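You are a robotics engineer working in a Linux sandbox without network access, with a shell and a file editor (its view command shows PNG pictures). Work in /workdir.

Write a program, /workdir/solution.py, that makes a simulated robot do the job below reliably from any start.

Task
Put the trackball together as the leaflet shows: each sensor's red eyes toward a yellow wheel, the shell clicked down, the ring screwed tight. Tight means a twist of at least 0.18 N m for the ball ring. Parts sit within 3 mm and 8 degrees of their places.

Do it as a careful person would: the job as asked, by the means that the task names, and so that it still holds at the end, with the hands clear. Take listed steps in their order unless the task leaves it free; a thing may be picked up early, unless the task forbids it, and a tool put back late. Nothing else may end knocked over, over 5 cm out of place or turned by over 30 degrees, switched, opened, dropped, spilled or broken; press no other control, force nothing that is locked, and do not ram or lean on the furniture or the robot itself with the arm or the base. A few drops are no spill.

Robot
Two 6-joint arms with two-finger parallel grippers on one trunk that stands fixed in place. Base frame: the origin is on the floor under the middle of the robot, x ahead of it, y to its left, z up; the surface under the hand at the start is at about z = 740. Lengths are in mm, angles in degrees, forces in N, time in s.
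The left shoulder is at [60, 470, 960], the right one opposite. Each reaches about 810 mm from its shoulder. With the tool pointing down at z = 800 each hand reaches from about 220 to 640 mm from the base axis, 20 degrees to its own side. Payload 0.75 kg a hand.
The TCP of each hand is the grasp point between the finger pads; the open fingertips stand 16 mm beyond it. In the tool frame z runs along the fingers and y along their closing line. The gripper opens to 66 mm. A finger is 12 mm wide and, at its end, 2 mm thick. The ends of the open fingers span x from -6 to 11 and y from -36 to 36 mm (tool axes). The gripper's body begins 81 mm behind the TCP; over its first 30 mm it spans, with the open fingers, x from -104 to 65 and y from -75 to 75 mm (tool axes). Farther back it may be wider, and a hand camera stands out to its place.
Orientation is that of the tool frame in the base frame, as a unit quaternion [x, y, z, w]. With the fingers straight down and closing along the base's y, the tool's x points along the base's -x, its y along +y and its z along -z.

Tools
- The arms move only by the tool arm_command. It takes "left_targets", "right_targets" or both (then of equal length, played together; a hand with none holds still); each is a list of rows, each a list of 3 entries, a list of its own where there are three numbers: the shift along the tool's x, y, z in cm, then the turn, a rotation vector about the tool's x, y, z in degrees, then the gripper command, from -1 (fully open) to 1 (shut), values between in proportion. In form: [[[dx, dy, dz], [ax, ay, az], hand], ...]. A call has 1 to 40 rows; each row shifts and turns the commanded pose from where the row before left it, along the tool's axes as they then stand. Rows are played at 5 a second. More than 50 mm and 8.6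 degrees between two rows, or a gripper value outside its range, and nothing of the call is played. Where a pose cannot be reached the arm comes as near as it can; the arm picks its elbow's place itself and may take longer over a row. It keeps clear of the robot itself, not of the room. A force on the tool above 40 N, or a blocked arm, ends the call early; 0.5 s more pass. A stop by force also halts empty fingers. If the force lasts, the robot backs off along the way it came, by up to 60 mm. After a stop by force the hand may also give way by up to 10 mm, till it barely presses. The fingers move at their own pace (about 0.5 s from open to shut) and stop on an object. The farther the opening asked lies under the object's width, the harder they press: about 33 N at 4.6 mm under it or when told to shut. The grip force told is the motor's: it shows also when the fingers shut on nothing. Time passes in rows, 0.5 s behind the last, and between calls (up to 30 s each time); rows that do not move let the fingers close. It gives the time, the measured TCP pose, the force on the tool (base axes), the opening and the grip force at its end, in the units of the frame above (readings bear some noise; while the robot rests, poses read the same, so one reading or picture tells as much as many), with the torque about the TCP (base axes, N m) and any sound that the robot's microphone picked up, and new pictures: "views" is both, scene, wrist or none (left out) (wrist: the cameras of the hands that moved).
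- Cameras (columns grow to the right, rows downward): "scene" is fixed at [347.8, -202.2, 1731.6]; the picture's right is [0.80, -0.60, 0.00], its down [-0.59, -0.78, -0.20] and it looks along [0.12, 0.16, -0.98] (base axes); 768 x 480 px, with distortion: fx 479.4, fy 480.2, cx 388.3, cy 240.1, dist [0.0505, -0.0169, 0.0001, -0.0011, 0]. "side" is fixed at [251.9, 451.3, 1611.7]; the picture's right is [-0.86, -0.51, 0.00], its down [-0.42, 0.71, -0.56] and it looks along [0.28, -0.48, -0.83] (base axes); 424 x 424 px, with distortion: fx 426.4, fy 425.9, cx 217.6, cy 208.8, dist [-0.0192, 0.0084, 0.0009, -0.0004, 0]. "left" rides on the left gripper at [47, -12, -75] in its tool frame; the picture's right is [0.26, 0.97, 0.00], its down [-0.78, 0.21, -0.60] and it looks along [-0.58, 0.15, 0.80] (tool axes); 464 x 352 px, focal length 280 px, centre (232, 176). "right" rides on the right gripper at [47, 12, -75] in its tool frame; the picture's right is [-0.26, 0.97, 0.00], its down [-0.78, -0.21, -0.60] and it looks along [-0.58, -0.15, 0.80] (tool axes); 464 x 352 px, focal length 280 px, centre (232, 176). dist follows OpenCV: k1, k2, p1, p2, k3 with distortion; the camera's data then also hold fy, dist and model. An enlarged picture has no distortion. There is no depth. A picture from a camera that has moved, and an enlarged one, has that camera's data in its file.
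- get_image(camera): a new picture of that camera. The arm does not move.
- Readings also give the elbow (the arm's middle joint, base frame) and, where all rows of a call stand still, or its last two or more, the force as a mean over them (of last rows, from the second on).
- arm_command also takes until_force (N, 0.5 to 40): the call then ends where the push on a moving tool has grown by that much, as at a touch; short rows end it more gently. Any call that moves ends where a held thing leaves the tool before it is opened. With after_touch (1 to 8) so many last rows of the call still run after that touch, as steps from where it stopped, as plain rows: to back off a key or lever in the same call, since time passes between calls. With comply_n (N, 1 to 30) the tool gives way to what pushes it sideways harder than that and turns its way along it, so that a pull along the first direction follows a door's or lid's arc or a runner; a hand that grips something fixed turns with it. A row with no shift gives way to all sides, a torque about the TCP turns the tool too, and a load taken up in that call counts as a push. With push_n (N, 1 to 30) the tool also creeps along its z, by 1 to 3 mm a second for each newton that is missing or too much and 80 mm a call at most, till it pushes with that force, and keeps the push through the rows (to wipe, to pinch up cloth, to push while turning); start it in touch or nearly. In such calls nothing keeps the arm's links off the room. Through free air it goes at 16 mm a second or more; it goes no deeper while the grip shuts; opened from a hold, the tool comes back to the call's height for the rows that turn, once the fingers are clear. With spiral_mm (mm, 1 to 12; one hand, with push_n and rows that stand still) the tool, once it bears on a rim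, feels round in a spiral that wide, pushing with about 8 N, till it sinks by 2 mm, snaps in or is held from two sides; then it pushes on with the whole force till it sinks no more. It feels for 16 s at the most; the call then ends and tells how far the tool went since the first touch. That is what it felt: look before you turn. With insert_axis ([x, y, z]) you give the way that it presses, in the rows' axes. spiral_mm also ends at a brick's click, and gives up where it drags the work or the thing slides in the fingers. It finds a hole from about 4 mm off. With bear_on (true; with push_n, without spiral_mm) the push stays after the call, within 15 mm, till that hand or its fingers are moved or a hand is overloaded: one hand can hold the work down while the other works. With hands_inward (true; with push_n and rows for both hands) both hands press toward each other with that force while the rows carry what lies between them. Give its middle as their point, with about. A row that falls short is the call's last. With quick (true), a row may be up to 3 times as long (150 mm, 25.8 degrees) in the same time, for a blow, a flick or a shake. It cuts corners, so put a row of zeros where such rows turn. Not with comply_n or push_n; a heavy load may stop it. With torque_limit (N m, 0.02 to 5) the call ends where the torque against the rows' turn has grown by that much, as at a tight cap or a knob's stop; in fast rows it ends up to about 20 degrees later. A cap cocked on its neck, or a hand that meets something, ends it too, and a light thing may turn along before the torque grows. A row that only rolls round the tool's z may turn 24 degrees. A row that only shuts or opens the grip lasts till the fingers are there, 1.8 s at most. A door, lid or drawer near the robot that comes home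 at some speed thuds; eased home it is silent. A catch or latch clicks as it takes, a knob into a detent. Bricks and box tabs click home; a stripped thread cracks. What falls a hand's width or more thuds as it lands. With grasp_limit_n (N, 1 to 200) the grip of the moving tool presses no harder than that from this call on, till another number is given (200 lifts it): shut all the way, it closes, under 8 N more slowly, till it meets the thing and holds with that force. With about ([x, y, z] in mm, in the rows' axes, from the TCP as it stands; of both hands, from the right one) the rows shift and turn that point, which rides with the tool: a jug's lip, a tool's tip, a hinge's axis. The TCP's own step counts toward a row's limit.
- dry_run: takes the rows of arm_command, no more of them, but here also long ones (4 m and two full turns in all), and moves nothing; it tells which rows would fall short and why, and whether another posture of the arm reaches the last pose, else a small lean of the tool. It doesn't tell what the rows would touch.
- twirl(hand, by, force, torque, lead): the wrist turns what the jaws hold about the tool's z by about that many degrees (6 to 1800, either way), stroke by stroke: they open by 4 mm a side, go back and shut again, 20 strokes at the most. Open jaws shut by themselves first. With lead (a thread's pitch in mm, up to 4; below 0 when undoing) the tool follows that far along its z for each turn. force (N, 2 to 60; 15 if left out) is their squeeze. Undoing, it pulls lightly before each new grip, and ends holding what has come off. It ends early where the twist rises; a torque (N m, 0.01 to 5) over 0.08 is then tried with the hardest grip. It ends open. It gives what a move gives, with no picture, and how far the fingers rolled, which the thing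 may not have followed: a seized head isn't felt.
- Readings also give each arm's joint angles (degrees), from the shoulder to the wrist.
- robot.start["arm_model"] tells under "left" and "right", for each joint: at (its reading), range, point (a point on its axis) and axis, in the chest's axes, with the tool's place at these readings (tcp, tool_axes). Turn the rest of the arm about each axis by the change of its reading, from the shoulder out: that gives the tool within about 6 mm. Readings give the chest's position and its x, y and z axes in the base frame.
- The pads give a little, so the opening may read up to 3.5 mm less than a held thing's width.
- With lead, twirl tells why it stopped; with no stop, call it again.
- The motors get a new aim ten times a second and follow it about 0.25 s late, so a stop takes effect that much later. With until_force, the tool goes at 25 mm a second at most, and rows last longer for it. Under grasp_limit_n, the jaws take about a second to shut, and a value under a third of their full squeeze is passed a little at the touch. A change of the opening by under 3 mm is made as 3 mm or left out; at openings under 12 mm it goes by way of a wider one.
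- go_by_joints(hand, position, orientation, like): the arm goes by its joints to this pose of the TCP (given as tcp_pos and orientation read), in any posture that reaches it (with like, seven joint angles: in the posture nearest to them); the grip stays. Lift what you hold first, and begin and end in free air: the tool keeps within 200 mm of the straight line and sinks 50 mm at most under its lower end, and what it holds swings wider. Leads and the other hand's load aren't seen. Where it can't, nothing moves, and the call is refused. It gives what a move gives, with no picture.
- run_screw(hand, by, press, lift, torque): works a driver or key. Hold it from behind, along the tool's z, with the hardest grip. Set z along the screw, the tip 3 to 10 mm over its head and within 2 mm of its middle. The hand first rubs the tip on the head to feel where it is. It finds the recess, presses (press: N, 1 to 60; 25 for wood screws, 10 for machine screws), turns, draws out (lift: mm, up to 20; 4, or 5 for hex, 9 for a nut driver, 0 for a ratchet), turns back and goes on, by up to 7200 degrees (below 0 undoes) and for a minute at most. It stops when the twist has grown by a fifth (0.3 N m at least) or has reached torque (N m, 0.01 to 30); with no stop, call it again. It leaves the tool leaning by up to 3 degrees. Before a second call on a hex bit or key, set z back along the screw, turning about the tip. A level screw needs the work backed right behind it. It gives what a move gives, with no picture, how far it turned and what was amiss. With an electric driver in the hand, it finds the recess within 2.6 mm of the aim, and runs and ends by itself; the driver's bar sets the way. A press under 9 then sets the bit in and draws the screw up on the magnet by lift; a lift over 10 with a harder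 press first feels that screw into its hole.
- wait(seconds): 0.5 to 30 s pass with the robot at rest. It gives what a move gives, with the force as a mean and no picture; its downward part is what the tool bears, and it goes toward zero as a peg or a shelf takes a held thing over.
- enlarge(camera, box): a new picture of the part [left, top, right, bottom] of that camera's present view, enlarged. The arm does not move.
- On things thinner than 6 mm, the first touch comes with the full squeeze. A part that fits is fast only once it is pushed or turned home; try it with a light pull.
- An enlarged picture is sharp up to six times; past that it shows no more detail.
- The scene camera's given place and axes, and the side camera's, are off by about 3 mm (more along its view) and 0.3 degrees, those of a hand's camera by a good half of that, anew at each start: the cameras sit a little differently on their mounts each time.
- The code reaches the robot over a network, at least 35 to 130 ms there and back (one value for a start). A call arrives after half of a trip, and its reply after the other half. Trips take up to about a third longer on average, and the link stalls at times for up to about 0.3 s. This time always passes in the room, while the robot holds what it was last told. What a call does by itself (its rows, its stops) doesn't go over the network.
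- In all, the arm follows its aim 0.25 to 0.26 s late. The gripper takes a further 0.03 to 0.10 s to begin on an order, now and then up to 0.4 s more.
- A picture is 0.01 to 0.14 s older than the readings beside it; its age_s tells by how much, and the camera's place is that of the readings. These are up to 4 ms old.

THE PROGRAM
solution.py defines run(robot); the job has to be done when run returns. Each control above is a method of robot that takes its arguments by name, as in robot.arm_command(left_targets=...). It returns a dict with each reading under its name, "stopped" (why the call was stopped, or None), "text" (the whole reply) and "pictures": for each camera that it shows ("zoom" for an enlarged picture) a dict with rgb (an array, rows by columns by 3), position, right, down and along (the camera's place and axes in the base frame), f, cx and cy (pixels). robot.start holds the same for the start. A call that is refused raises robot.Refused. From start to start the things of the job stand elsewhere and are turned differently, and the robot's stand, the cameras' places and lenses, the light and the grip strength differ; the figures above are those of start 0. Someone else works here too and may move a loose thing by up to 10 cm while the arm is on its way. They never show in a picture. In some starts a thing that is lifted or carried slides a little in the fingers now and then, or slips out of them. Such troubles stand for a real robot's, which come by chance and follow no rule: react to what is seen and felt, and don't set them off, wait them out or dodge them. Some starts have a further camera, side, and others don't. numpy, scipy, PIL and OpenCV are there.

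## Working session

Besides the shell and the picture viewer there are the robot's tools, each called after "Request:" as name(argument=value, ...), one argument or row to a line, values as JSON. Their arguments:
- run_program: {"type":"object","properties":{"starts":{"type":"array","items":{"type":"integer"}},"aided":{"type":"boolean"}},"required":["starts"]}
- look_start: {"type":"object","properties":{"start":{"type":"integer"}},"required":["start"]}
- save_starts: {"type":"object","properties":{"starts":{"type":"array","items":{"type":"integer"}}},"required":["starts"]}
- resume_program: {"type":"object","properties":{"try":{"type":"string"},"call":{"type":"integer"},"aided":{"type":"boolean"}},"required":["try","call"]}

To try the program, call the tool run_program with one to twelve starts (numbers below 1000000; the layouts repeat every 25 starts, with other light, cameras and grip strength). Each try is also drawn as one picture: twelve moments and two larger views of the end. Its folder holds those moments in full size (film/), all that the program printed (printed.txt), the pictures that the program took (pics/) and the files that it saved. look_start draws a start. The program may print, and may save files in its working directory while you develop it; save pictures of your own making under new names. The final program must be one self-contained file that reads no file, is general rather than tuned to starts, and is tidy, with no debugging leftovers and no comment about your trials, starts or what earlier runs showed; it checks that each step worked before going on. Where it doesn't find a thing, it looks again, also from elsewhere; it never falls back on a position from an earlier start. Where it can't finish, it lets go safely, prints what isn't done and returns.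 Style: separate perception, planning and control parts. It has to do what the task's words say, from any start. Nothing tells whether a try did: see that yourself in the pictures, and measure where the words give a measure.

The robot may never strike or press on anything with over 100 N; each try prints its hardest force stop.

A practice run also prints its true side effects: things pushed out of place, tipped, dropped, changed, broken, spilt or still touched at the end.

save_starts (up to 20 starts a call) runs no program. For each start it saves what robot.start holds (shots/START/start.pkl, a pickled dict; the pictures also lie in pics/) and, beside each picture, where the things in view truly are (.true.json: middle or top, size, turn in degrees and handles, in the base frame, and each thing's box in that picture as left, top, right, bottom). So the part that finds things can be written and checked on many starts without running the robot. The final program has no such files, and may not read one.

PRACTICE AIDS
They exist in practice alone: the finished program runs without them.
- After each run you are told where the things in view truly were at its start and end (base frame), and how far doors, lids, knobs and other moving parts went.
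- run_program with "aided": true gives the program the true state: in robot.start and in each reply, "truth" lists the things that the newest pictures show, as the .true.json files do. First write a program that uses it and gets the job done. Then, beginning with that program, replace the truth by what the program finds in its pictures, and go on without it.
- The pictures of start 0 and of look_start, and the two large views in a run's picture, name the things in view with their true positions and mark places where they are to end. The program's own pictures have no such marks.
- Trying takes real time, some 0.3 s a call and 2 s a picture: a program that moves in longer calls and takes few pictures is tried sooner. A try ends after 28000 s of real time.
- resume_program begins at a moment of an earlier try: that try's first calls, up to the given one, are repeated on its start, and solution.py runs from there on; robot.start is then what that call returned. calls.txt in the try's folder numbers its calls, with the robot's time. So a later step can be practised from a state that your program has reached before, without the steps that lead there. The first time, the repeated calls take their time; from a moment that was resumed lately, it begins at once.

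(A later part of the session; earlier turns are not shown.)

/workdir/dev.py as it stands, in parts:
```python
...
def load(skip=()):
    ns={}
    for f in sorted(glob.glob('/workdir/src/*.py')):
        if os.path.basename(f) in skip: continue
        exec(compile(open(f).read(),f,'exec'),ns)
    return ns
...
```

```bash
cd /workdir && cat src/00_head.py src/05_const.py src/10_geometry.py src/20_shapes.py src/30_edges.py
```

```text
"""Assemble the trackball: rollers, sensors, shell, ball and ring, in the leaflet's order."""
import itertools

import cv2
import numpy as np
from scipy import ndimage
from scipy.optimize import least_squares
from scipy.spatial import ConvexHull
from scipy.spatial.transform import Rotation
DARK_LEVEL = 12.0
EDGE_LEVEL = 0.02
# ----------------------------------------------------------------------------- geometry

X, Y, Z = np.eye(3)
DOWN = np.diag([-1.0, 1.0, -1.0])


def unit(v):
    v = np.asarray(v, float)
    return v / np.maximum(np.linalg.norm(v, axis=-1, keepdims=True), 1e-12)


def turn(vector):
    """Rotation matrix of a rotation vector in degrees."""
    return cv2.Rodrigues(np.radians(np.asarray(vector, float)))[0]


def turn_of(rotation):
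    """Rotation vector, in degrees, of a rotation matrix."""
    return Rotation.from_matrix(rotation).as_rotvec(degrees=True)


def turn_between(a, b):
    """The shortest rotation that takes direction a to direction b."""
    axis = np.cross(unit(a), unit(b))
    return turn(unit(axis) * np.degrees(np.arctan2(np.linalg.norm(axis), unit(a) @ unit(b))))


def pose(position=(0, 0, 0), rotation=None):
    frame = np.eye(4)
    frame[:3, 3] = position
    if rotation is not None:
        frame[:3, :3] = rotation
    return frame


def flat(x, y, z, yaw):
    return pose((x, y, z), turn(Z * yaw))


def inv(frame):
    return pose(-frame[:3, :3].T @ frame[:3, 3], frame[:3, :3].T)


def apply(frame, points):
    return np.asarray(points, float) @ frame[:3, :3].T + frame[:3, 3]


def shifted(frame, shift):
    return pose(frame[:3, 3] + shift, frame[:3, :3])


def blend(a, b, share):
    rotation = a[:3, :3] @ turn(turn_of(a[:3, :3].T @ b[:3, :3]) * share)
    return pose(a[:3, 3] + (b[:3, 3] - a[:3, 3]) * share, rotation)


def gap(a, b):
    """Distance and angle between two poses."""
    return np.linalg.norm(a[:3, 3] - b[:3, 3]), np.linalg.norm(turn_of(a[:3, :3].T @ b[:3, :3]))


def heading(vector):
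    return np.degrees(np.arctan2(vector[1], vector[0]))


def angle(a, b):
    return np.degrees(np.arccos(np.clip(unit(a) @ unit(b), -1, 1)))


def wrap(degrees):
    return (degrees + 180) % 360 - 180


class Solid:
    """A convex body of one colour. Edges between nearly parallel faces count only as outline."""

    def __init__(self, corners, colour, trace=True):
        self.corners = np.asarray(corners, float)
        self.colour = np.asarray(colour, float)
        self.trace = trace
        hull = ConvexHull(self.corners)
        self.planes = hull.equations[np.unique(np.round(hull.equations, 4) + 0.0, axis=0, return_index=True)[1]]
        ends, sides = [], []
        for i, (triangle, others) in enumerate(zip(hull.simplices, hull.neighbors)):
            for k, j in enumerate(others):
                if j > i and hull.equations[i, :3] @ hull.equations[j, :3] < 0.99999:
                    ends.append(self.corners[np.delete(triangle, k)])
                    sides.append(hull.equations[[i, j], :3])
        self.ends, self.sides = np.array(ends), np.array(sides)

    def moved(self, frame):
        return Solid(apply(frame, self.corners), self.colour, self.trace)


def block(xs, ys, zs, colour, trace=True):
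    return Solid(list(itertools.product(xs, ys, zs)), colour, trace)


def prism(axis, span, outline, colour, trace=True):
    """An outline, given in the other two coordinates, drawn out along an axis."""
    return Solid([np.insert(np.array(p, float), axis, s) for p in outline for s in span], colour, trace)


def circle(radius, count=32, start=0.0):
    a = np.radians(start) + np.arange(count) * 2 * np.pi / count
    return radius * np.stack([np.cos(a), np.sin(a)], 1)


def tube(inner, outer, zs, colour, count=32):
    a, b = circle(inner, count), circle(outer, count)
    return [prism(2, zs, [a[k - 1], a[k], b[k - 1], b[k]], colour) for k in range(count)]


class Shape:
    """A rigid thing made of solids, with points sampled along its edges."""

    def __init__(self, solids, spacing=1.0):
        self.solids = solids
        self.colours = np.array([s.colour for s in solids])
        self.corners = np.concatenate([s.corners for s in solids])
        self.middles = np.array([(s.corners.max(0) + s.corners.min(0)) / 2 for s in solids])
        self.radii = np.array([np.linalg.norm(s.corners - m, axis=1).max() for s, m in zip(solids, self.middles)])
        points, tangents, sides = [], [], []
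        for solid in solids:
            for (a, b), side in zip(solid.ends, solid.sides) if solid.trace else ():
                count = max(1, int(np.linalg.norm(b - a) / spacing))
                points.append(a + np.outer((np.arange(count) + 0.5) / count, b - a))
                tangents.append(np.tile(unit(b - a), (count, 1)))
                sides.append(np.tile(side, (count, 1, 1)))
        if points:
            self.points, self.tangents, self.sides = map(np.concatenate, (points, tangents, sides))

    def cast(self, eye, rays):
        """Distance, solid (or -1) and face normal that each unit ray from the eye meets first."""
        depth, which, normal = np.full(len(rays), np.inf), np.full(len(rays), -1), np.zeros((len(rays), 3))
        offsets = self.middles - eye
        miss = (offsets ** 2).sum(1) - (rays @ offsets.T) ** 2
        for k, solid in enumerate(self.solids):
            near = np.flatnonzero(miss[:, k] <= self.radii[k] ** 2)
            if not len(near):
                continue
            slope = rays[near] @ solid.planes[:, :3].T
            slope[np.abs(slope) < 1e-9] = 1e-9
            along = -(solid.planes[:, :3] @ eye + solid.planes[:, 3]) / slope
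            entries = np.where(slope < 0, along, -np.inf)
            face, enter = entries.argmax(1), entries.max(1)
            hit = (enter > 0) & (enter < np.where(slope > 0, along, np.inf).min(1)) & (enter < depth[near])
            depth[near[hit]], which[near[hit]], normal[near[hit]] = enter[hit], k, solid.planes[face[hit], :3]
        return depth, which, normal

    def clearance(self, points):
        """A lower bound of each point's distance from the shape; negative inside."""
        return np.min([(points @ s.planes[:, :3].T + s.planes[:, 3]).max(1) for s in self.solids], 0)
INK = (25, 25, 27)
TIP = pose((2.0, 0.0, 17.5))


def finger(side, opening):
    inner = opening / 2
    wedge = [(x, side * (inner + y), z) for x, z in ((4.83, 0.0), (-4.83, -0.6)) for y in (-0.05, 1.85)]
    wedge += [(x, side * (inner + y), -80) for x, y in ((21.0, 7.6), (-34.3, 8.2), (20.6, 37.5), (-34.3, 37.5))]
    knuckle = prism(1, (side * (inner + 7), side * (inner + 28)), circle(11.5, 12) + (13.75, -66.6), INK, False)
    return [Solid(wedge, INK), knuckle]


def fingers(opening):
    return Shape(finger(-1, opening) + finger(1, opening))
# ----------------------------------------------------------------------------- perception: fitting shapes to edges

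class View:
    """A picture with its pinhole camera; frame is the camera's pose in the axes that things are fitted in."""

    def __init__(self, picture, frame=None):
        self.rgb = picture["rgb"]
        self.f, self.centre = picture["f"], np.array([picture["cx"], picture["cy"]]) - 0.5
        self.size = np.array(self.rgb.shape[1::-1])
        self.frame = camera_pose(picture) if frame is None else frame
        self.log = cv2.GaussianBlur(np.log(self.rgb.astype(np.float32) + DARK_LEVEL), (0, 0), 0.8)

    def project(self, points):
        local = apply(inv(self.frame), points)
        return self.centre + self.f * local[..., :2] / np.maximum(local[..., 2:], 1.0)

    def rays(self, pixels):
        plane = (np.asarray(pixels, float) - self.centre) / self.f
        return unit(np.concatenate([plane, np.ones_like(plane[..., :1])], -1)) @ self.frame[:3, :3].T

    def at_height(self, pixels, z):
        rays = self.rays(pixels)
        return self.frame[:3, 3] + rays * ((z - self.frame[2, 3]) / rays[..., 2:])

    def inside(self, pixels, margin=0):
        return ((pixels >= margin) & (pixels <= self.size - 1 - margin)).all(-1)

    def scale(self, point):
        """Pixels per millimetre at a point."""
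        return self.f / max(apply(inv(self.frame), point)[2], 1.0)


def camera_pose(picture):
    axes = np.array([picture["right"], picture["down"], picture["along"]], float).T
    return pose(picture["position"], Rotation.from_matrix(axes).as_matrix())


def sample(image, pixels):
    pixels = pixels.astype(np.float32)
    return cv2.remap(image, pixels[..., 0], pixels[..., 1], cv2.INTER_LINEAR, borderMode=cv2.BORDER_REPLICATE)


def first_hits(view, pixels, things):
    """Distance, thing, colour (nan: nothing) and normal that is seen at each pixel."""
    rays = view.rays(pixels)
    depth, owner = np.full(len(rays), np.inf), np.full(len(rays), -1)
    colour, normal = np.full((len(rays), 3), np.nan), np.zeros((len(rays), 3))
    for k, (shape, frame) in enumerate(things):
        d, which, n = shape.cast(apply(inv(frame), view.frame[:3, 3]), rays @ frame[:3, :3])
        nearer = d < depth
        depth[nearer], owner[nearer] = d[nearer], k
        colour[nearer], normal[nearer] = shape.colours[which[nearer]], n[nearer] @ frame[:3, :3].T
    return depth, owner, colour, normal


class Outline:
    """The edge points of a shape that a view should show, and the change of colour across each."""

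    def __init__(self, view, shape, frame, others=(), most=900, margin=3.0):
        self.view = view
        to_eye = apply(inv(frame), view.frame[:3, 3]) - shape.points
        facing = np.einsum("nkj,nj->nk", shape.sides, unit(to_eye)) > 0
        smooth = (shape.sides[:, 0] * shape.sides[:, 1]).sum(1) > 0.9
        keep = np.where(smooth, facing.sum(1) == 1, facing.any(1))
        keep &= view.inside(view.project(apply(frame, shape.points)), 3)
        index = np.flatnonzero(keep)
        index = index[np.linspace(0, len(index) - 1, min(len(index), 3 * most)).astype(int)]
        self.index, self.points, self.tangents = index, shape.points[index], shape.tangents[index]
        self.step, self.weight = np.zeros((len(index), 3)), np.ones(len(index))
        if not len(index):
            return
        pixels, normals = self.locate(frame)
        distance = np.linalg.norm(to_eye[index], axis=1)
        own = [(shape, frame)]
        eye = apply(inv(frame), view.frame[:3, 3])
        keep = shape.cast(eye, -unit(to_eye[index]))[0] > distance - 0.4
        for side in (-margin, 0, margin) if others else ():
            keep &= first_hits(view, pixels + side * normals, others)[0] > distance - 0.4
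        (d0, _, c0, n0), (d1, _, c1, n1) = (first_hits(view, pixels + s * normals, own) for s in (-1.2, 1.2))
        step = np.log(c1 + DARK_LEVEL) - np.log(c0 + DARK_LEVEL)
        same = np.abs(step).max(1) < 0.01
        keep &= ~(same & ((n0 * n1).sum(1) > 0.85)) & (np.isfinite(d0) | np.isfinite(d1))
        step = np.nan_to_num(step)
        known = np.linalg.norm(step, axis=1) > 0.6
        self.step = np.where(known[:, None], unit(step), 0.0)
        self.weight = np.where(same, 0.5, 1.0)
        keep = np.flatnonzero(keep)
        self.select(keep[np.linspace(0, len(keep) - 1, min(len(keep), most)).astype(int)])

    def select(self, keep):
        for name in ("index", "points", "tangents", "step", "weight"):
            setattr(self, name, getattr(self, name)[keep])

    def locate(self, frame):
        pixels = self.view.project(apply(frame, self.points))
        along = unit(self.view.project(apply(frame, self.points + 0.1 * self.tangents)) - pixels)
        return pixels, along[:, ::-1] * [-1, 1]

    def responses(self, frame, reach):
        """Edge strength along each point's normal, from -reach to reach pixels."""
        pixels, normals = self.locate(frame)
        offsets = np.arange(-reach - 1, reach + 2)
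        line = pixels[:, None] + normals[:, None] * offsets[None, :, None]
        along = normals[:, None, ::-1] * [-1, 1]
        profile = sum(sample(self.view.log, line + s * along) for s in (-1.0, 0.0, 1.0)) / 3
        slope = (profile[:, 2:] - profile[:, :-2]) / 2
        signed = np.einsum("nkc,nc->nk", slope, self.step)
        return pixels, normals, np.where(self.step.any(1)[:, None], signed, np.linalg.norm(slope, axis=2))

    def search(self, frame, reach):
        """Note the strongest few edges that cross each point's normal."""
        self.pixels, self.normals, strength = self.responses(frame, reach + 1)
        left, mid, right = strength[:, :-2], strength[:, 1:-1], strength[:, 2:]
        peaks = np.where((mid > left) & (mid >= right) & (mid > EDGE_LEVEL), mid, 0)
        fine = 0.5 * (left - right) / np.minimum(left - 2 * mid + right, -1e-6)
        best = np.argsort(-peaks, axis=1)[:, :3]
        self.strength = np.take_along_axis(peaks, best, 1)
        self.offsets = best - reach + np.clip(np.take_along_axis(fine, best, 1), -0.5, 0.5)
        self.strength[self.strength < 0.2 * self.strength[:, :1]] = 0

    def misses(self, frame, points=None):
        """Signed distance in pixels to the nearest noted edge, and that edge's strength."""
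        moved = self.view.project(apply(frame, self.points if points is None else points)) - self.pixels
        miss = np.where(self.strength > 0, (moved * self.normals).sum(1)[:, None] - self.offsets, 1e3)
        nearest = np.abs(miss).argmin(1)[:, None]
        return np.take_along_axis(miss, nearest, 1)[:, 0], np.take_along_axis(self.strength, nearest, 1)[:, 0]

    def jacobian(self, frame):
        """Pixels along the normals per shift (mm) and turn (degrees) about the shape's origin."""
        lever = self.points @ frame[:3, :3].T
        local = apply(inv(self.view.frame), lever + frame[:3, 3])
        pull = np.c_[self.normals, -(self.normals * local[:, :2]).sum(1) / local[:, 2]] * self.view.f / local[:, 2:]
        pull = pull @ self.view.frame[:3, :3].T
        return np.c_[pull, np.radians(np.cross(lever, pull))]


class Fit:
    """A fitted pose, the share of the expected edges that were found, and the pose's uncertainty."""

    def __init__(self, frame, score=0.0, count=0, spread=None):
        self.frame, self.score, self.count = frame, score, count
        self.spread = np.full(6, np.inf) if spread is None else spread


def fit_shape(views, shape, frame, others=(), reaches=(8, 4, 3), slack=(20, 20, 20, 10, 10, 10), most=700):
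    """Pull a shape onto the edges of the views; slack is how far each freedom may go from the guess."""
    guess, stiffness = frame, np.diag(4.0 / np.square(np.asarray(slack, float)))
    for reach in reaches:
        outlines = [Outline(v, shape, frame, others, most) for v in views]
        outlines = [o for o in outlines if len(o.index) > 5]
        if not outlines:
            return Fit(frame)
        for outline in outlines:
            outline.search(frame, reach)
        for width in np.geomspace(1.3 * reach, max(0.45 * reach, 1.5), 6):
            away = np.r_[frame[:3, 3] - guess[:3, 3], turn_of(frame[:3, :3] @ guess[:3, :3].T)]
            normal, pull = stiffness.copy(), -stiffness @ away
            for outline in outlines:
                miss, strength = outline.misses(frame)
                weight = outline.weight * np.minimum(strength / 0.12, 1) * np.maximum(1 - (miss / width) ** 2, 0) ** 2
                jacobian = outline.jacobian(frame)
                normal += jacobian.T @ (jacobian * weight[:, None])
                pull -= jacobian.T @ (weight * miss)
            step = np.linalg.solve(normal, pull)
            frame = pose(frame[:3, 3] + step[:3], turn(step[3:]) @ frame[:3, :3])
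    weights = np.concatenate([o.weight for o in outlines])
    found = np.concatenate([np.abs(o.misses(frame)[0]) < 1.0 for o in outlines])
    return Fit(frame, weights[found].sum() / weights.sum(), int(found.sum()), 2 * np.sqrt(np.diag(np.linalg.inv(normal))))


def edge_votes(outline, frame, radius, stride):
    """How well the outline meets edges when it is slid over the picture by up to radius pixels."""
    small = cv2.resize(cv2.GaussianBlur(outline.view.log, (0, 0), 0.6 * stride), None, fx=1 / stride, fy=1 / stride,
                       interpolation=cv2.INTER_AREA)
    reach = int(radius / stride)
    pad = reach + 2
    gy, gx = (np.pad(g, ((pad, pad), (pad, pad), (0, 0))) for g in np.gradient(small, axis=(0, 1)))
    votes = np.zeros((2 * reach + 1, 2 * reach + 1), np.float32)
    pixels, normals = outline.locate(frame)
    seen = outline.view.inside(pixels)
    for pixel, (nx, ny), step, weight in zip(pixels[seen], normals[seen], outline.step[seen], outline.weight[seen]):
        u, v = np.round((pixel + 0.5) / stride - 0.5).astype(int) + 2
        window = np.s_[v:v + 2 * reach + 1, u:u + 2 * reach + 1]
        tint = (step if step.any() else np.full(3, 0.58)).astype(np.float32)
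        ax, ay = gx[window] @ tint, gy[window] @ tint
        across = ax * nx + ay * ny
        across = across if step.any() else np.abs(across)
        votes += weight * np.maximum(across - np.abs(ay * nx - ax * ny), 0) / (np.hypot(ax, ay) + 0.06)
    return votes / max(outline.weight.sum(), 1.0), reach


def find_shape(view, shape, frame, others=(), radius=12.0, spins=(0,), slack=(20, 20, 20, 10, 10, 10), tries=3, swing=False):
    """Search a view for a shape up to radius mm from the guess, and fit the best matches.

    With swing the guess is turned about the camera, as when the camera's direction is in doubt; else it is shifted.
    """
    outline = Outline(view, shape, frame, others, most=220)
    if len(outline.index) < 8:
        return Fit(frame)
    middle = apply(frame, outline.points.mean(0))
    eye, reach = view.frame[:3, 3], radius * view.scale(middle)
    stride = int(np.clip(np.ceil(reach / 30), 2, 4))
    peaks = []
    for spin in spins:
        spun = pose(middle, turn(frame[:3, 2] * spin)) @ pose(-middle) @ frame
        votes, half = edge_votes(outline, spun, reach, stride)
        for v, u in np.argwhere(votes == ndimage.maximum_filter(votes, 5)):
            peaks.append((votes[v, u], spun, (np.array([u, v]) - half) * stride))
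    peaks.sort(key=lambda peak: -peak[0])
    best = Fit(frame)
    for votes, spun, slide in peaks[:tries]:
        if votes < 0.7 * peaks[0][0]:
            break
        swivel = pose(eye, turn_between(middle - eye, view.rays(view.project(middle) + slide))) @ pose(-eye)
        start = swivel @ spun if swing else shifted(spun, apply(swivel, middle) - middle)
        fit = fit_shape([view], shape, start, others, (3 * stride + 2, 5, 3, 3), slack, most=450)
        if fit.score > best.score:
            best = fit
    return best
```

```bash
cd /workdir && cat dev.py devlib.py kin0.py fitbase.py fitbase2.py solution.py showlog.py
```

```text
# dev helper: exec the source parts into one namespace
import glob,pickle,sys,json,os
def load(skip=()):
    ns={}
    for f in sorted(glob.glob('/workdir/src/*.py')):
        if os.path.basename(f) in skip: continue
        exec(compile(open(f).read(),f,'exec'),ns)
    return ns
globals().update(load())
np.set_printoptions(suppress=True,precision=2,linewidth=200)
from mont import mont
def draw(view,items,others=(),k=2,gain=1.0,img=None):
    im=view.rgb[...,::-1] if img is None else img
    if gain!=1: im=(255*(im/255.)**(1/gain)).astype(np.uint8)
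    im=cv2.resize(im,None,fx=k,fy=k,interpolation=cv2.INTER_CUBIC)
    for shape,frame in items:
        o=Outline(view,shape,frame,others,most=3000)
        if len(o.index)==0: continue
        o.search(frame,3); m,_=o.misses(frame)
        for p,mm,st in zip(o.pixels,m,o.step):
            c=(0,255,0) if abs(mm)<1 else (0,0,255)
            cv2.circle(im,tuple(int(x) for x in np.round(((p+.5)*k-.5)*16)),12,c,-1,cv2.LINE_AA,4)
    return im
def refine(make,params,free,groups,rounds=(5,3,3,2),fixed_pose=False,spacing=0.7,slack=(20,20,20,10,10,10),most=1500):
    """groups: list of dict(views, frame, others); fits free params of make(params)->solids"""
    P=dict(params)
    for reach in rounds:
        sh=Shape(make(P),spacing)
        # derivative of sample points by nearest corners
        D=[]
        for n in free:
            Q=dict(P); Q[n]+=1e-3; s2=make(Q); d=[]
            for a,b in zip(sh.solids,s2):
                if not a.trace: continue
                dc=(b.corners-a.corners)/1e-3
                for e0,e1 in a.ends:
                    i0=np.abs(a.corners-e0).sum(1).argmin(); i1=np.abs(a.corners-e1).sum(1).argmin()
                    c=max(1,int(np.linalg.norm(e1-e0)/spacing)); t=((np.arange(c)+.5)/c)[:,None]
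                    d.append(dc[i0]*(1-t)+dc[i1]*t)
            D.append(np.concatenate(d))
        D=np.array(D); x=np.zeros(len(free))
        for g in groups:
            g['o']=[o for o in (Outline(v,sh,g['frame'],g.get('others',()),most) for v in g['views']) if len(o.index)>5]
            for o in g['o']: o.search(g['frame'],reach)
        N=len(free)+6*len(groups)
        for width in np.geomspace(1.3*reach,max(.45*reach,1.2),8):
            H=np.eye(N)*0.05; b=np.zeros(N); tot=[]
            H[:len(free),:len(free)]+=np.eye(len(free))*1.0
            for gi,g in enumerate(groups):
                sl=np.r_[np.arange(len(free)),len(free)+6*gi+np.arange(6)]
                H[sl[-6:],sl[-6:]]+=4/np.square(np.array(g.get('slack',slack),float))
                for o in g['o']:
                    pts=o.points+np.einsum('k,knj->nj',x,D[:,o.index])
                    m,st=o.misses(g['frame'],pts)
                    w=o.weight*np.minimum(st/.12,1)*np.maximum(1-(m/width)**2,0)**2
                    Jp=o.jacobian(g['frame']); Jx=np.einsum('nj,knj->nk',Jp[:,:3]@g['frame'][:3,:3],D[:,o.index])
                    Jm=np.c_[Jx,Jp]; H[np.ix_(sl,sl)]+=Jm.T@(Jm*w[:,None]); b[sl]-=Jm.T@(w*m); tot.append(np.abs(m)<1)
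            s=np.linalg.solve(H,b); x+=s[:len(free)]
            for gi,g in enumerate(groups):
                d=s[len(free)+6*gi:][:6]; g['frame']=pose(g['frame'][:3,3]+d[:3],turn(d[3:])@g['frame'][:3,:3])
        for n,v in zip(free,x): P[n]+=v
        print('reach',reach,'inl',np.concatenate(tot).mean().round(3))
    sd=np.sqrt(np.diag(np.linalg.inv(H)))
    print(', '.join('%s=%.2f(%.2f)'%(n,P[n],e) for n,e in zip(free,sd)))
    return P
import numpy as np, pickle, sys
from scipy.spatial.transform import Rotation as Rot
sys.path.insert(0,'/workdir')
from kin0 import Chain, J
def pose(p,R):
    T=np.eye(4); T[:3,:3]=R; T[:3,3]=p; return T
def rz(d): return Rot.from_euler('z',d,degrees=True).as_matrix()
def rv(v): return Rot.from_rotvec(v,degrees=True).as_matrix()
DOWN=np.diag([-1.,1,-1])
class Dev:
    def __init__(s,robot):
        s.r=robot; st=robot.start; s.last=st; s.log=[]
        s.chain={h:Chain(st['arm_model'][h],np.array([0,0,960.])) for h in('left','right')}
        s.cmd={h:s.read(h) for h in('left','right')}; s.g={'left':-1,'right':-1}
    def read(s,h): return pose(s.last[h+'_tcp_pos'],Rot.from_quat(s.last[h+'_orientation']).as_matrix())
    def q(s,h): return np.radians(np.array(s.last[h+'_joint angles']))[J]
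    def rows(s,h,T,step=25,turn=6,n=1):
        A=s.cmd[h]; w=Rot.from_matrix(A[:3,:3].T@T[:3,:3]).as_rotvec(degrees=True)
        n=int(max(n,np.ceil(np.linalg.norm(T[:3,3]-A[:3,3])/step),np.ceil(np.linalg.norm(w)/turn)))
        out=[];P=A
        for k in range(1,n+1):
            N=pose(A[:3,3]+(T[:3,3]-A[:3,3])*k/n,A[:3,:3]@rv(w*k/n)); D=np.linalg.inv(P)@N; P=N
            out.append([(D[:3,3]/10).tolist(),Rot.from_matrix(D[:3,:3]).as_rotvec(degrees=True).tolist(),s.g[h]])
        s.cmd[h]=T.copy(); return out
    def play(s,h,rows,tag='',**k):
        for i in range(0,len(rows),40):
            s.last=s.r.arm_command(**{h+'_targets':rows[i:i+40]},**k)
        s.note(tag,h); return s.last
    def go(s,h,T,tag='',step=25,turn=6,n=1,still=0,**k):
        rows=s.rows(h,T,step,turn,n)+[[[0,0,0],[0,0,0],s.g[h]]]*still
        return s.play(h,rows,tag,**k)
    def note(s,tag,h,pic=None):
        s.log.append(dict(tag=tag,hand=h,cmd=s.cmd[h].copy(),reply={k:v for k,v in s.last.items() if k not in('pictures','text')},pic=pic))
        if s.last.get('stopped'): print(tag,'STOPPED',s.last['stopped'])
    def shot(s,h,box=None,tag='',cam=None):
        cam=cam or h
        p=s.r.get_image(camera=cam)['pictures'][cam] if box is None else s.r.enlarge(camera=cam,box=[int(round(b)) for b in box])['pictures']['zoom']
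        s.note(tag,h,p); return p
    def save(s): pickle.dump(s.log,open('log.pkl','wb'))
CAM={'left':np.array([47,-12,-75.]),'right':np.array([47,12,-75.])}
ALONG={'left':np.array([-.58,.15,.8]),'right':np.array([-.58,-.15,.8])}
def aim(h,target,dist,R):
    a=ALONG[h]/np.linalg.norm(ALONG[h])
    return pose(np.array(target)-R@(CAM[h]+a*dist),R)
import numpy as np, pickle, re, ast
from scipy.spatial.transform import Rotation as Rot
np.set_printoptions(suppress=True,precision=2,linewidth=200)
J=[0,1,3,4,5,6]
class Chain:
    def __init__(s,m,chest):
        s.q0=np.radians(np.array(m['at']))[J]; s.p=np.array(m['point'])[J]+chest; s.a=np.array(m['axis'])[J]; s.a/=np.linalg.norm(s.a,axis=1)[:,None]
        s.T0=np.eye(4); s.T0[:3,:3]=Rot.from_matrix(np.array(m['tool_axes']).T).as_matrix(); s.T0[:3,3]=np.array(m['tcp'])+chest
    def fk(s,q):
        T=np.eye(4); ax=[];pt=[]
        for i in range(6):
            ax.append(T[:3,:3]@s.a[i]); pt.append(T[:3,:3]@s.p[i]+T[:3,3])
            E=np.eye(4); E[:3,:3]=Rot.from_rotvec(s.a[i]*(q[i]-s.q0[i])).as_matrix(); E[:3,3]=s.p[i]-E[:3,:3]@s.p[i]
            T=T@E
        T=T@s.T0
        Jm=np.array([np.r_[np.cross(a,T[:3,3]-p),a] for a,p in zip(ax,pt)]).T
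        return T,Jm
    def ik(s,Tg,q):
        q=q.copy()
        for _ in range(30):
            T,Jm=s.fk(q); e=np.r_[Tg[:3,3]-T[:3,3],Rot.from_matrix(Tg[:3,:3]@T[:3,:3].T).as_rotvec()]
            q+=np.linalg.solve(Jm,e)
            if np.abs(e).max()<1e-6: break
        return q
if __name__=='__main__':
    s=pickle.load(open('shots/0/start.pkl','rb'))
    c=Chain(s['arm_model']['left'],np.array([0,0,960.]))
    cmd=c.T0.copy(); out=[]
    for l in open('runs/005_start0/printed.txt'):
        m=re.match(r'(zero|go|wait|ax\d -?1) (\S+) (\[.*?\]) (\[.*?\]) (\[.*?\]) (\[.*?\]) (\[.*?\])',l)
        if not m: continue
        tag=m[1]; pos,F,M,q=[np.array(ast.literal_eval(m[k])) for k in (3,5,6,7)]
        q=np.radians(q[J])
        d=np.zeros(3)
        if tag=='go': d=np.array([-100,0,200.])
        if tag[:2]=='ax': d[int(tag[2])]=int(tag[4:])
        cmd[:3,3]+=cmd[:3,:3]@d
        T,Jm=c.fk(q); qc=c.ik(cmd,q)
        tau=Jm.T@np.r_[F/1000,M]
        out.append(np.r_[np.degrees(qc-q),tau])
        print(tag.ljust(7),T[:3,3]-pos,np.degrees(qc-q),tau)
    out=np.array(out)[5:]
    for i in range(6): print(i,np.polyfit(out[:,i],out[:,6+i],1), np.corrcoef(out[:,i],out[:,6+i])[0,1])
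    X=np.c_[out[:,:6],np.ones(len(out))]
    FF=[];
    for l in open('runs/005_start0/printed.txt'):
        m=re.match(r'(zero|go|wait|ax\d -?1) (\S+) (\[.*?\]) (\[.*?\]) (\[.*?\]) (\[.*?\]) (\[.*?\])',l)
        if m: FF.append(ast.literal_eval(m[5])+ast.literal_eval(m[6]))
    FF=np.array(FF)[5:]
    X=X[:,[0,1,2,4,6]]
    A,res,_,_=np.linalg.lstsq(X,FF,rcond=None)
    print(A.T, np.sqrt(res/len(X)))
    print((np.linalg.pinv(Jm[:3].T/1000)@np.diag([43,265,227,10.4,37,10.4])*np.pi/180)[:,[0,1,2,4]])
    print((np.linalg.inv((Jm*np.array([.001]*3+[1]*3)[:,None]).T)@np.diag([43,265,227,10.4,37,10.4])*np.pi/180)[:,[0,1,2,4]])
from dev import *
GREY=(80,84,90);WHITE=(215,212,200);BLACK=(30,30,32);GREEN=(40,120,65);RED=(220,80,70)
P=dict(hx=55,hy=67.5,plate=6,rim=11,ro=3.3,ri=5.0,cy=13,d=21.65,top=23.4,seat=15.3,w=6.4,g=3.2,ch=1.3,chz=1.3,
 a0=-29.5,a1=-24.5,b0=8.5,b1=13.5,e0=13.7,e1=15.5,f0=-41.0,f1=-39.2,wch=0.9,wchz=1.0,i0=12.8,i1=17.8,j0=18,j1=19.8,id=21.65,
 sx=-45.3,sw=4,sl=15.4,st=13,si=1.0,sil=12.3,sc=1.0,px=42.3,py0=-58,py1=-42,pz=7,swx=25.3,swl=6.5,swy=-50.5,sww=3,swz=13,icl=9,icw=3.3,icz=10,icy=-50,rl=1.5,rw=1.0,rzz=14)
def make(P):
    globals().update({'_'+k:v for k,v in P.items()})
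    S=[block((-_hx,_hx),(-_hy,_hy),(0,_plate),GREY)]
    for s in(-1,1):
        S.append(block((s*(_hx-_ri),s*(_hx-_ro)),(-_hy+_ro,_hy-_ro),(_plate,_rim),GREY))
        S.append(block((-_hx+_ro,_hx-_ro),(s*(_hy-_ri),s*(_hy-_ro)),(_plate,_rim),GREY))
    def cradle(a,b):
        return [block((a,b),(-_w,_w),(_plate,_seat),WHITE)]+[prism(0,(a,b),[(s*_g,_seat),(s*_w,_seat),(s*_w,_top),(s*(_g+_ch),_top),(s*_g,_top-_chz)],WHITE) for s in(-1,1)]
    def wall(a,b):
        return [prism(1,(-_w,_w),[(a,_plate),(b,_plate),(b,_top),(a+np.sign(b-a)*_wch,_top),(a,_top-_wchz)],WHITE)]
    slot=[prism(1,(-_sl,_sl),[(_sx+s*_si,_plate),(_sx+s*_sw,_plate),(_sx+s*_sw,_st),(_sx+s*(_si+_sc),_st),(_sx+s*_si,_st-_sc)],BLACK) for s in(-1,1)]
    slot+=[prism(0,(_sx-_sw,_sx+_sw),[(s*_sil,_plate),(s*_sl,_plate),(s*_sl,_st),(s*(_sil+_sc),_st),(s*_sil,_st-_sc)],BLACK) for s in(-1,1)]
    enc=cradle(_a0,_a1)+cradle(_b0,_b1)+wall(_e0,_e1)+wall(_f1,_f0)+slot
    S+=[s.moved(flat(0,_cy+_d,0,0)) for s in enc]+[s.moved(flat(_d,_cy,0,90)) for s in enc]
    idl=cradle(_i0,_i1)+cradle(-_i1,-_i0)+wall(_j0,_j1)+wall(-_j0,-_j1)
    S+=[s.moved(flat(-_id*.70711,_cy-_id*.70711,0,-45)) for s in idl]
    S+=[block((-_px,_px),(_py0,_py1),(_plate,_pz),GREEN),block((-_icl,_icl),(_icy-_icw,_icy+_icw),(_pz,_icz),BLACK)]
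    for s in(-1,1): S+=[block((s*_swx-_swl,s*_swx+_swl),(_swy-_sww,_swy+_sww),(_pz,_swz),BLACK),block((s*_swx-_rl,s*_swx+_rl),(_swy-_rw,_swy+_rw),(_swz,_rzz),RED)]
    return S
if __name__=='__main__':
    L=pickle.load(open('runs/007_start20/log.pkl','rb'))
    sh=Shape(make(P),0.7); F=flat(439,23,740,-171); ims=[]
    for l in L:
        if l['tag'] in('scene','side'):
            v=View(l['pic']); r=fit_shape([v],sh,F,reaches=(25,12,6,3),slack=(20,20,1,.3,.3,3)); print(r.score,r.frame[:3,3],turn_of(r.frame[:3,:3]))
            ims.append(draw(v,[(sh,r.frame)]))
    cv2.imwrite('v/a.png',np.hstack([ims[0][:848,200:1300],ims[1]]))
from fitbase import *
import time
def tool(l,h=None): h=h or l['hand']; r=l['reply']; return pose(r[h+'_tcp_pos'],Rotation.from_quat(r[h+'_orientation']).as_matrix())
sh=Shape(make(P),0.7); F=flat(439,23,740,-171); groups=[]; FG=fingers(66)
for run in('006','007'):
    for l in pickle.load(open(f'runs/{run}_start20/log.pkl','rb')):
        if l['tag'] in('basez','scene','side'):
            v=View(l['pic']); oth=[(FG,tool(l)@pose((1.5,-.4,18.5)))] if l['tag']=='basez' else []
            t=time.time(); r=find_shape(v,sh,F,oth,radius=28,spins=(-3,0,3),swing=True)
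            E=r.frame@inv(F); C=inv(E)@v.frame
            print(l['tag'],round(r.score,2),r.count,'%.2fs'%(time.time()-t),'cam true-read',C[:3,3]-v.frame[:3,3],turn_of(inv(E)[:3,:3]),r.spread)
            groups.append(dict(views=[v],frame=r.frame,others=oth))
        if l['tag']=='clip': groups[-1].setdefault('clips',[]).append(View(l['pic'],groups[-1]['views'][0].frame))
free=[k for k in P if k not in('hx','hy')]
P=refine(make,P,free,groups,rounds=(5,4,3,3))
sh=Shape(make(P),.7)
for g in list(groups):
    for v in g.get('clips',[]):
        r=fit_shape([v],sh,g['frame'],g['others'],reaches=(12,8,5),slack=(1,1,1,.05,.05,.05)); groups.append(dict(views=[v],frame=r.frame,others=g['others'],slack=(.3,.3,.3,.02,.02,.02)))
P=refine(make,P,free,groups,rounds=(6,4,3,2),spacing=.4)
pickle.dump(P,open('baseP.pkl','wb'))
sh=Shape(make(P),.5)
cv2.imwrite('v/a.png',mont([draw(groups[i]['views'][0],[(sh,groups[i]['frame'])],groups[i]['others'],k=1.35,gain=1.4) for i in(0,2,4,-3,-4,-7,-8,-9,-10)],3))
import sys; sys.path.insert(0,'/workdir')
from devlib import *
def run(robot):
    d=Dev(robot)
    d.go('right',pose([380,-520,950],DOWN)); d.go('left',pose([330,480,950],DOWN))
    for h in('left','right'):
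        for w in(66,45,30,12,0):
            d.g[h]=1-w/33; d.go(h,d.cmd[h],still=4); d.shot(h,tag='finger')
            if w in(30,12): d.shot(h,[232-116,150-88,232+116,150+88],tag='fingerz')
        d.g[h]=-1
    def around(h,name,B,size,views):
        for cam in('scene','side'):
            p=robot.start['pictures'][cam]; v=B-p['position']; z=v@p['along']
            u=np.array([p['cx']+p['f']*(v@p['right'])/z,p['cy']+p['f']*(v@p['down'])/z]); w=p['f']*max(size,60)/z
            d.shot(h,[*(u-w),*(u+w)],cam=cam,tag=name+'_'+cam)
    T={'enc':('left',(552,396,748),45),'sen':('left',(503,170,762),35),'idl':('left',(520,234,756),35),'shell':('right',(497,-147,775),90),'ring':('right',(454,-308,753),45),'ball':('right',(544,-283,773),40),'rh':('left',(548,220,750),120),'sh':('right',(524,-205,750),140)}
    for n,(h,B,s) in T.items(): around(h,n,np.array(B,float),s,0)
    for n,vs in [('enc',[(0,0),(-52,0),(38,-15),(-100,-15)]),('sen',[(0,0),(-90,0),(-90,-20),(60,-10),(-45,-15)]),('idl',[(0,0),(-60,-15)]),('shell',[(0,0),(60,0),(100,-20),(30,-20)]),('ring',[(0,0),(60,-20)]),('ball',[(0,0)])]:
        h,B,s=T[n]
        for yaw,tilt in vs:
            dist=260 if n=='shell' else 220
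            d.go(h,aim(h,B,dist,rz(yaw)@DOWN@rv([0,tilt,0])),still=2)
            w=s*280/dist
            d.shot(h,[232-w*1.32,176-w,232+w*1.32,176+w],tag=n)
    d.save()
import sys,pickle,cv2,re
from mont import mont
L=pickle.load(open(sys.argv[1]+'/log.pkl','rb'))
ims=[l['pic']['rgb'][...,::-1] for l in L if l['pic'] and re.fullmatch(sys.argv[2],l['tag'])]
cv2.imwrite(sys.argv[3],mont(ims,int(sys.argv[4]),int(sys.argv[5]) if len(sys.argv)>5 else None))
```

```bash
cd /workdir && python3 showlog.py runs/008_start20 'enc|idl' v/a.png 3 && python3 showlog.py runs/008_start20 'sen|ball' v/b.png 3 && python3 showlog.py runs/008_start20 'shell|ring' v/c.png 3; cat mont.py ortho.py
```

```text
import sys,cv2,numpy as np
def mont(ims,cols,w=None):
    ims=[cv2.imread(i) if isinstance(i,str) else i for i in ims]
    if w: ims=[cv2.resize(i,(w,int(i.shape[0]*w/i.shape[1])),interpolation=cv2.INTER_AREA if w<i.shape[1] else cv2.INTER_CUBIC) for i in ims]
    H=max(i.shape[0] for i in ims);W=max(i.shape[1] for i in ims)
    rows=(len(ims)+cols-1)//cols
    o=np.zeros((rows*H,cols*W,3),np.uint8)
    for k,i in enumerate(ims):
        o[k//cols*H:k//cols*H+i.shape[0],k%cols*W:k%cols*W+i.shape[1]]=i
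    return o
if __name__=='__main__':
    cv2.imwrite(sys.argv[1],mont(sys.argv[4:],int(sys.argv[2]),int(sys.argv[3]) or None))
import numpy as np,cv2,pickle,sys
def proj(p,X):
    v=X-p['position']; z=v@p['along']
    return np.stack([p['cx']+p['f']*(v@p['right'])/z,p['cy']+p['f']*(v@p['down'])/z],-1)
def ortho(p,c,yaw,z,W,H,s,grid=10):
    gx,gy=np.meshgrid((np.arange(W*s)-W*s/2)/s,-(np.arange(H*s)-H*s/2)/s)
    a=np.radians(yaw); X=np.stack([c[0]+gx*np.cos(a)-gy*np.sin(a),c[1]+gx*np.sin(a)+gy*np.cos(a),0*gx+z],-1)
    u=proj(p,X).astype(np.float32)-0.5
    o=cv2.remap(p['rgb'][...,::-1].copy(),u[...,0],u[...,1],cv2.INTER_CUBIC)
    for x in range(-int(W/2//grid)*grid,W//2+1,grid):
        for y in range(-int(H/2//grid)*grid,H//2+1,grid):
            cv2.drawMarker(o,(int(W*s/2+x*s),int(H*s/2-y*s)),(0,0,255) if x and y else (0,255,255),cv2.MARKER_CROSS,7,1)
    return o
if __name__=='__main__':
    L=pickle.load(open('runs/007_start20/log.pkl','rb'))
    p=[l['pic'] for l in L if l['tag']=='scene'][0]
    cv2.imwrite('v/a.png',np.hstack([ortho(p,(439,23),-171,z,130,150,7) for z in (745,763)]))
```

View /workdir/v/a.png

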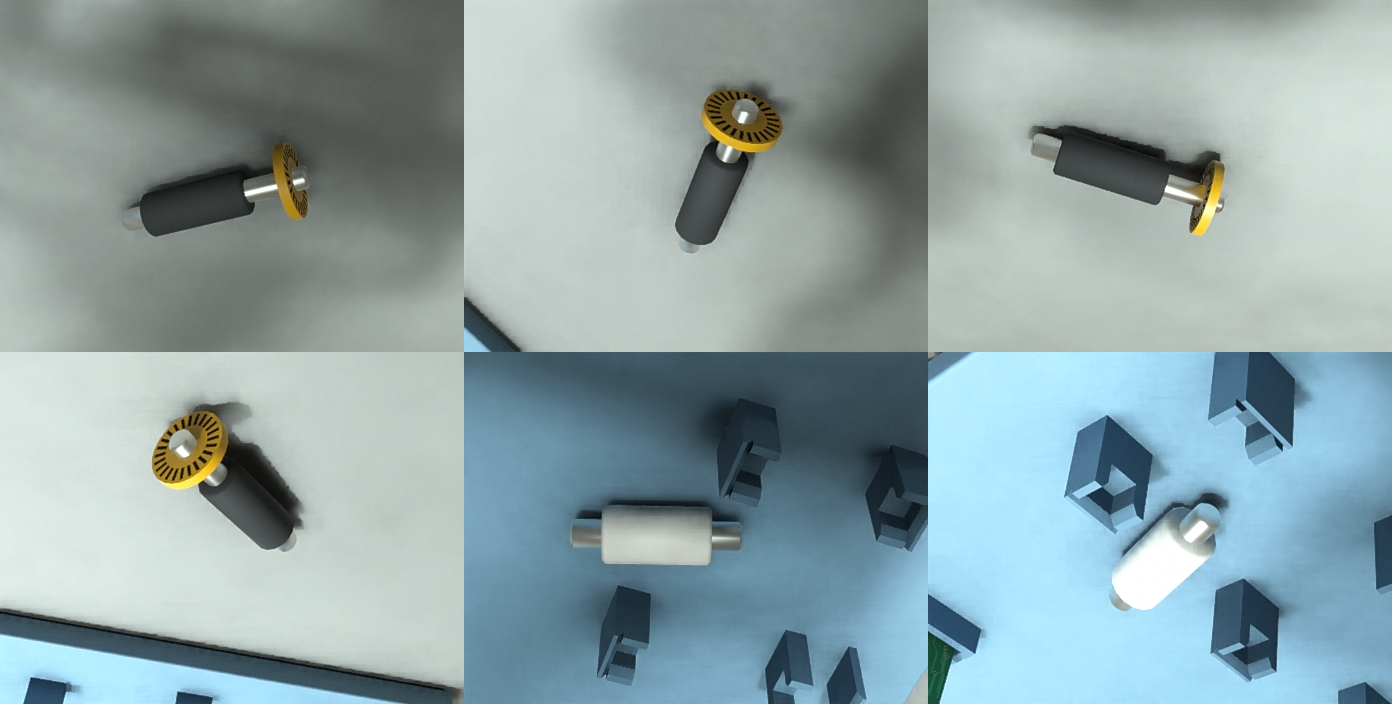

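View /workdir/v/b.png

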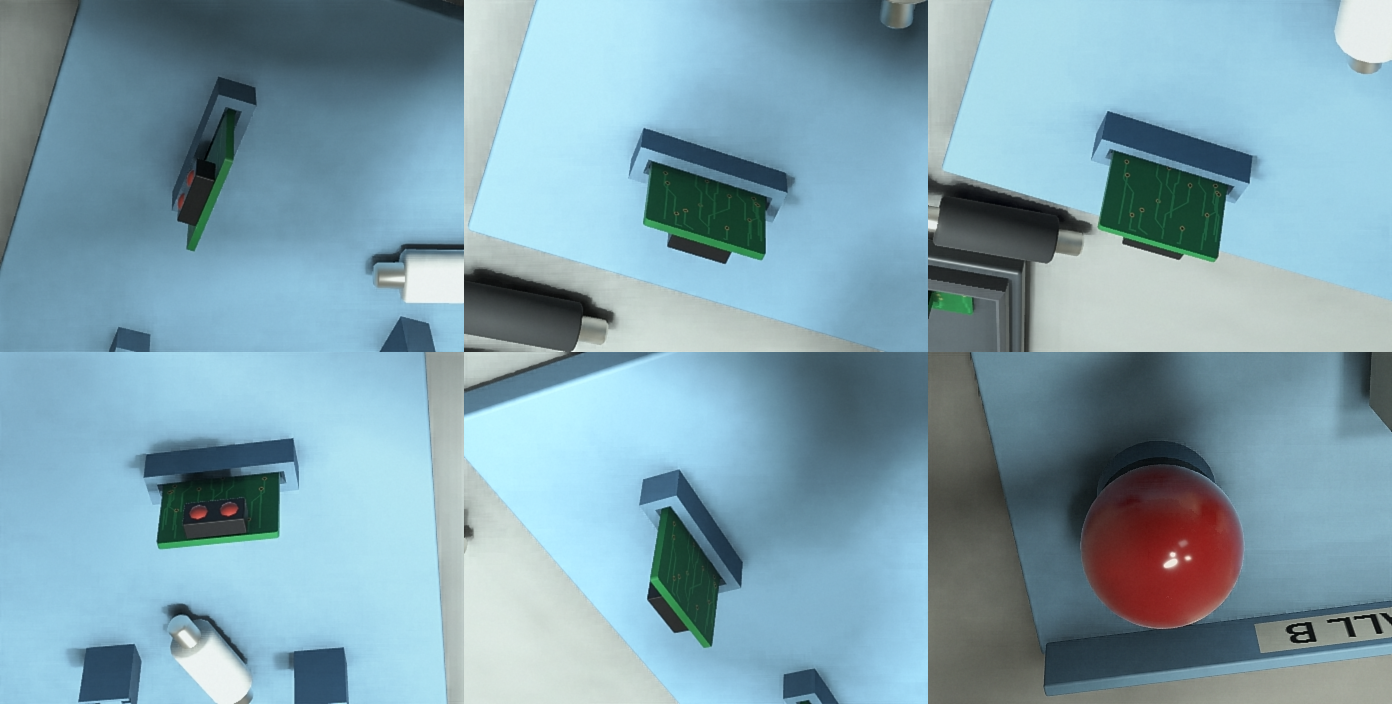

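View /workdir/v/c.png

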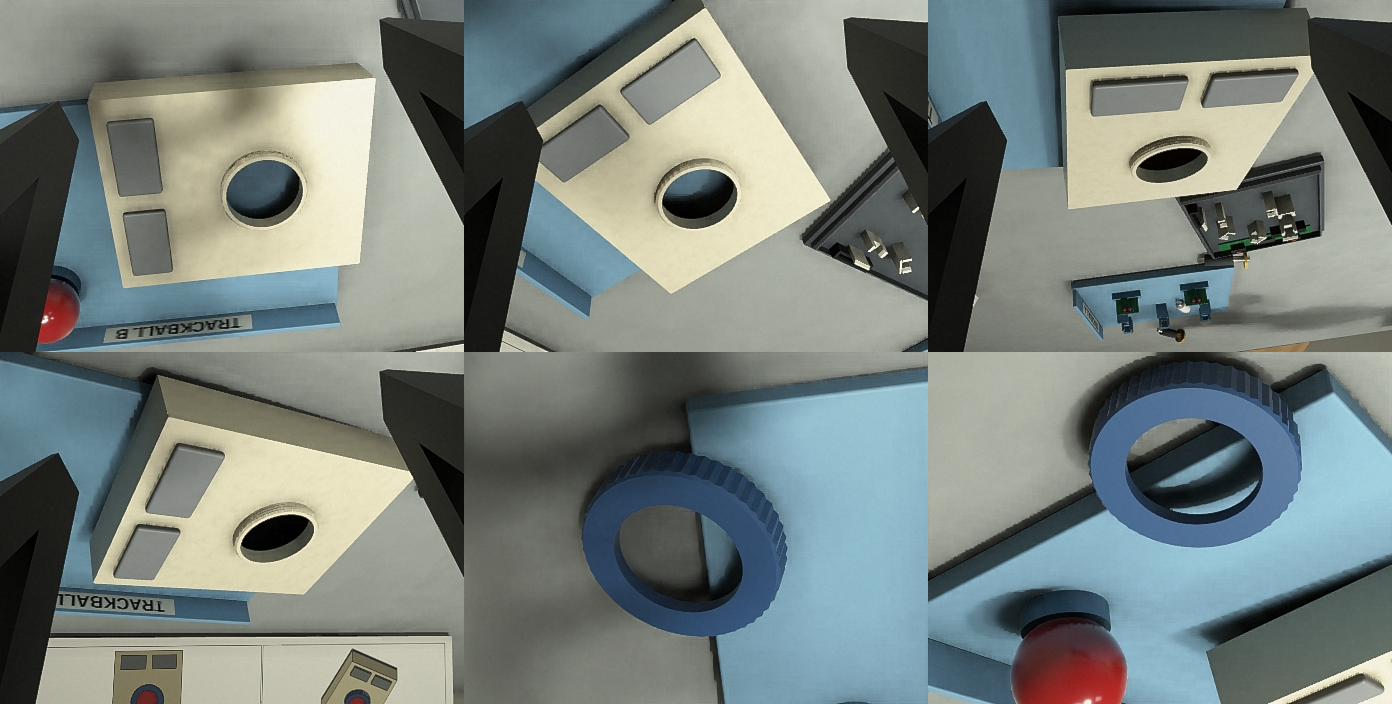

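View /workdir/start0/pics/000_scene.png

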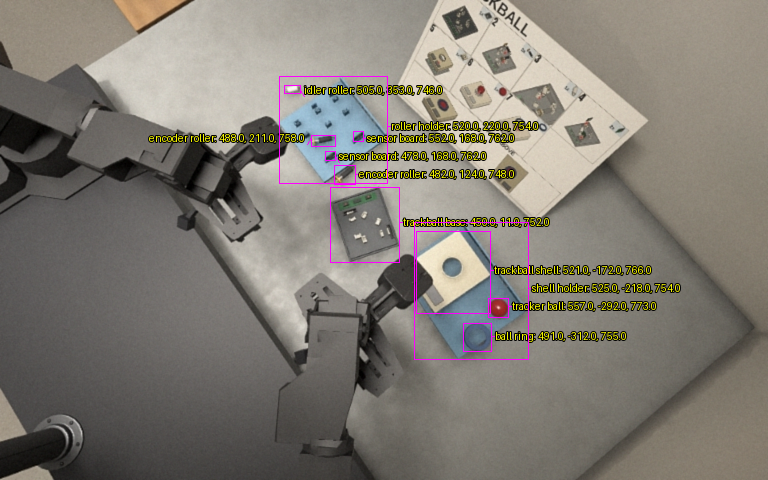

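```bash
cd /workdir && python3 - <<'E'
import json,glob
f=sorted(glob.glob('shots/20/**/*scene*.true.json',recursive=True))+sorted(glob.glob('shots/20/*.true.json'))
print(f); d=json.load(open(f[0]))
for t in (d if isinstance(d,list) else d.get('things',d)): print(t)
E
cat truths.py; python3 showlog.py runs/008_start20 '(rh|sh)_.*' v/a.png 2
```

```text
['shots/20/pics/000_scene.true.json']
{'name': 'trackball base', 'centre': [439.0, 23.0, 752.0], 'size': [110.0, 135.0, 24.0], 'yaw': -171.0, 'tilt': 0, 'foot_top_z': [740.0, 763.0], 'box': [344, 217, 427, 293]}
{'name': 'encoder roller', 'centre': [469.0, 116.0, 748.0], 'size': [52.0, 20.0, 20.0], 'yaw': -2.0, 'tilt': 124, 'foot_top_z': [731.0, 764.0], 'box': [426, 242, 439, 269]}
{'name': 'sensor board', 'centre': [577.0, 166.0, 762.0], 'size': [6.0, 24.0, 24.0], 'yaw': -93.0, 'tilt': 2, 'foot_top_z': [750.0, 774.0], 'box': [474, 292, 480, 305]}
{'name': 'encoder roller', 'centre': [552.0, 396.0, 748.0], 'size': [52.0, 20.0, 20.0], 'yaw': -52.0, 'tilt': 19, 'foot_top_z': [733.0, 763.0], 'box': [572, 245, 591, 268]}
{'name': 'sensor board', 'centre': [503.0, 170.0, 762.0], 'size': [6.0, 24.0, 24.0], 'yaw': -93.0, 'tilt': 2, 'foot_top_z': [750.0, 774.0], 'box': [464, 255, 469, 269]}
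{'name': 'idler roller', 'centre': [520.0, 234.0, 756.0], 'size': [35.0, 12.0, 12.0], 'yaw': -75.0, 'tilt': 0, 'foot_top_z': [750.0, 762.0], 'box': [491, 258, 507, 269]}
{'name': 'tracker ball', 'centre': [544.0, -283.0, 773.0], 'size': [38.0, 38.0, 38.0], 'yaw': -102.0, 'tilt': 0, 'foot_top_z': [754.0, 792.0], 'box': [231, 338, 253, 359]}
{'name': 'trackball shell', 'centre': [497.0, -147.0, 766.0], 'size': [110.0, 135.0, 32.0], 'yaw': -15.0, 'tilt': 6, 'foot_top_z': [740.0, 791.0], 'box': [269, 274, 344, 334]}
{'name': 'ball ring', 'centre': [454.0, -308.0, 753.0], 'size': [54.0, 54.0, 10.0], 'yaw': 167.0, 'tilt': 19, 'foot_top_z': [740.0, 767.0], 'box': [208, 293, 236, 321]}
{'name': 'shell holder', 'centre': [524.0, -205.0, 754.0], 'size': [220.0, 170.0, 28.0], 'yaw': -102.0, 'tilt': 0, 'foot_top_z': [740.0, 768.0], 'box': [223, 284, 343, 377]}
{'name': 'roller holder', 'centre': [548.0, 220.0, 754.0], 'size': [170.0, 170.0, 28.0], 'yaw': -93.0, 'tilt': 0, 'foot_top_z': [740.0, 768.0], 'box': [443, 229, 553, 331]}
import json,glob,sys
for s in map(int,sys.argv[1:]):
    print('--',s, [c for c in ('scene','side','left','right') if glob.glob(f'shots/{s}/pics/000_{c}.png')])
    seen=[]
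    for c in ('scene','side','left','right'):
        try: t=json.load(open(f'shots/{s}/pics/000_{c}.true.json'))
        except: continue
        for th in t['things']:
            k=(th['name'],tuple(th['centre']))
            if k in seen: continue
            seen.append(k)
            print('  ',th['name'].ljust(16),th['centre'],th['size'],'yaw',th['yaw'],'tilt',th['tilt'],th['foot_top_z'],{a:b for a,b in th.items() if a not in('name','centre','size','yaw','tilt','foot_top_z','box')})
```

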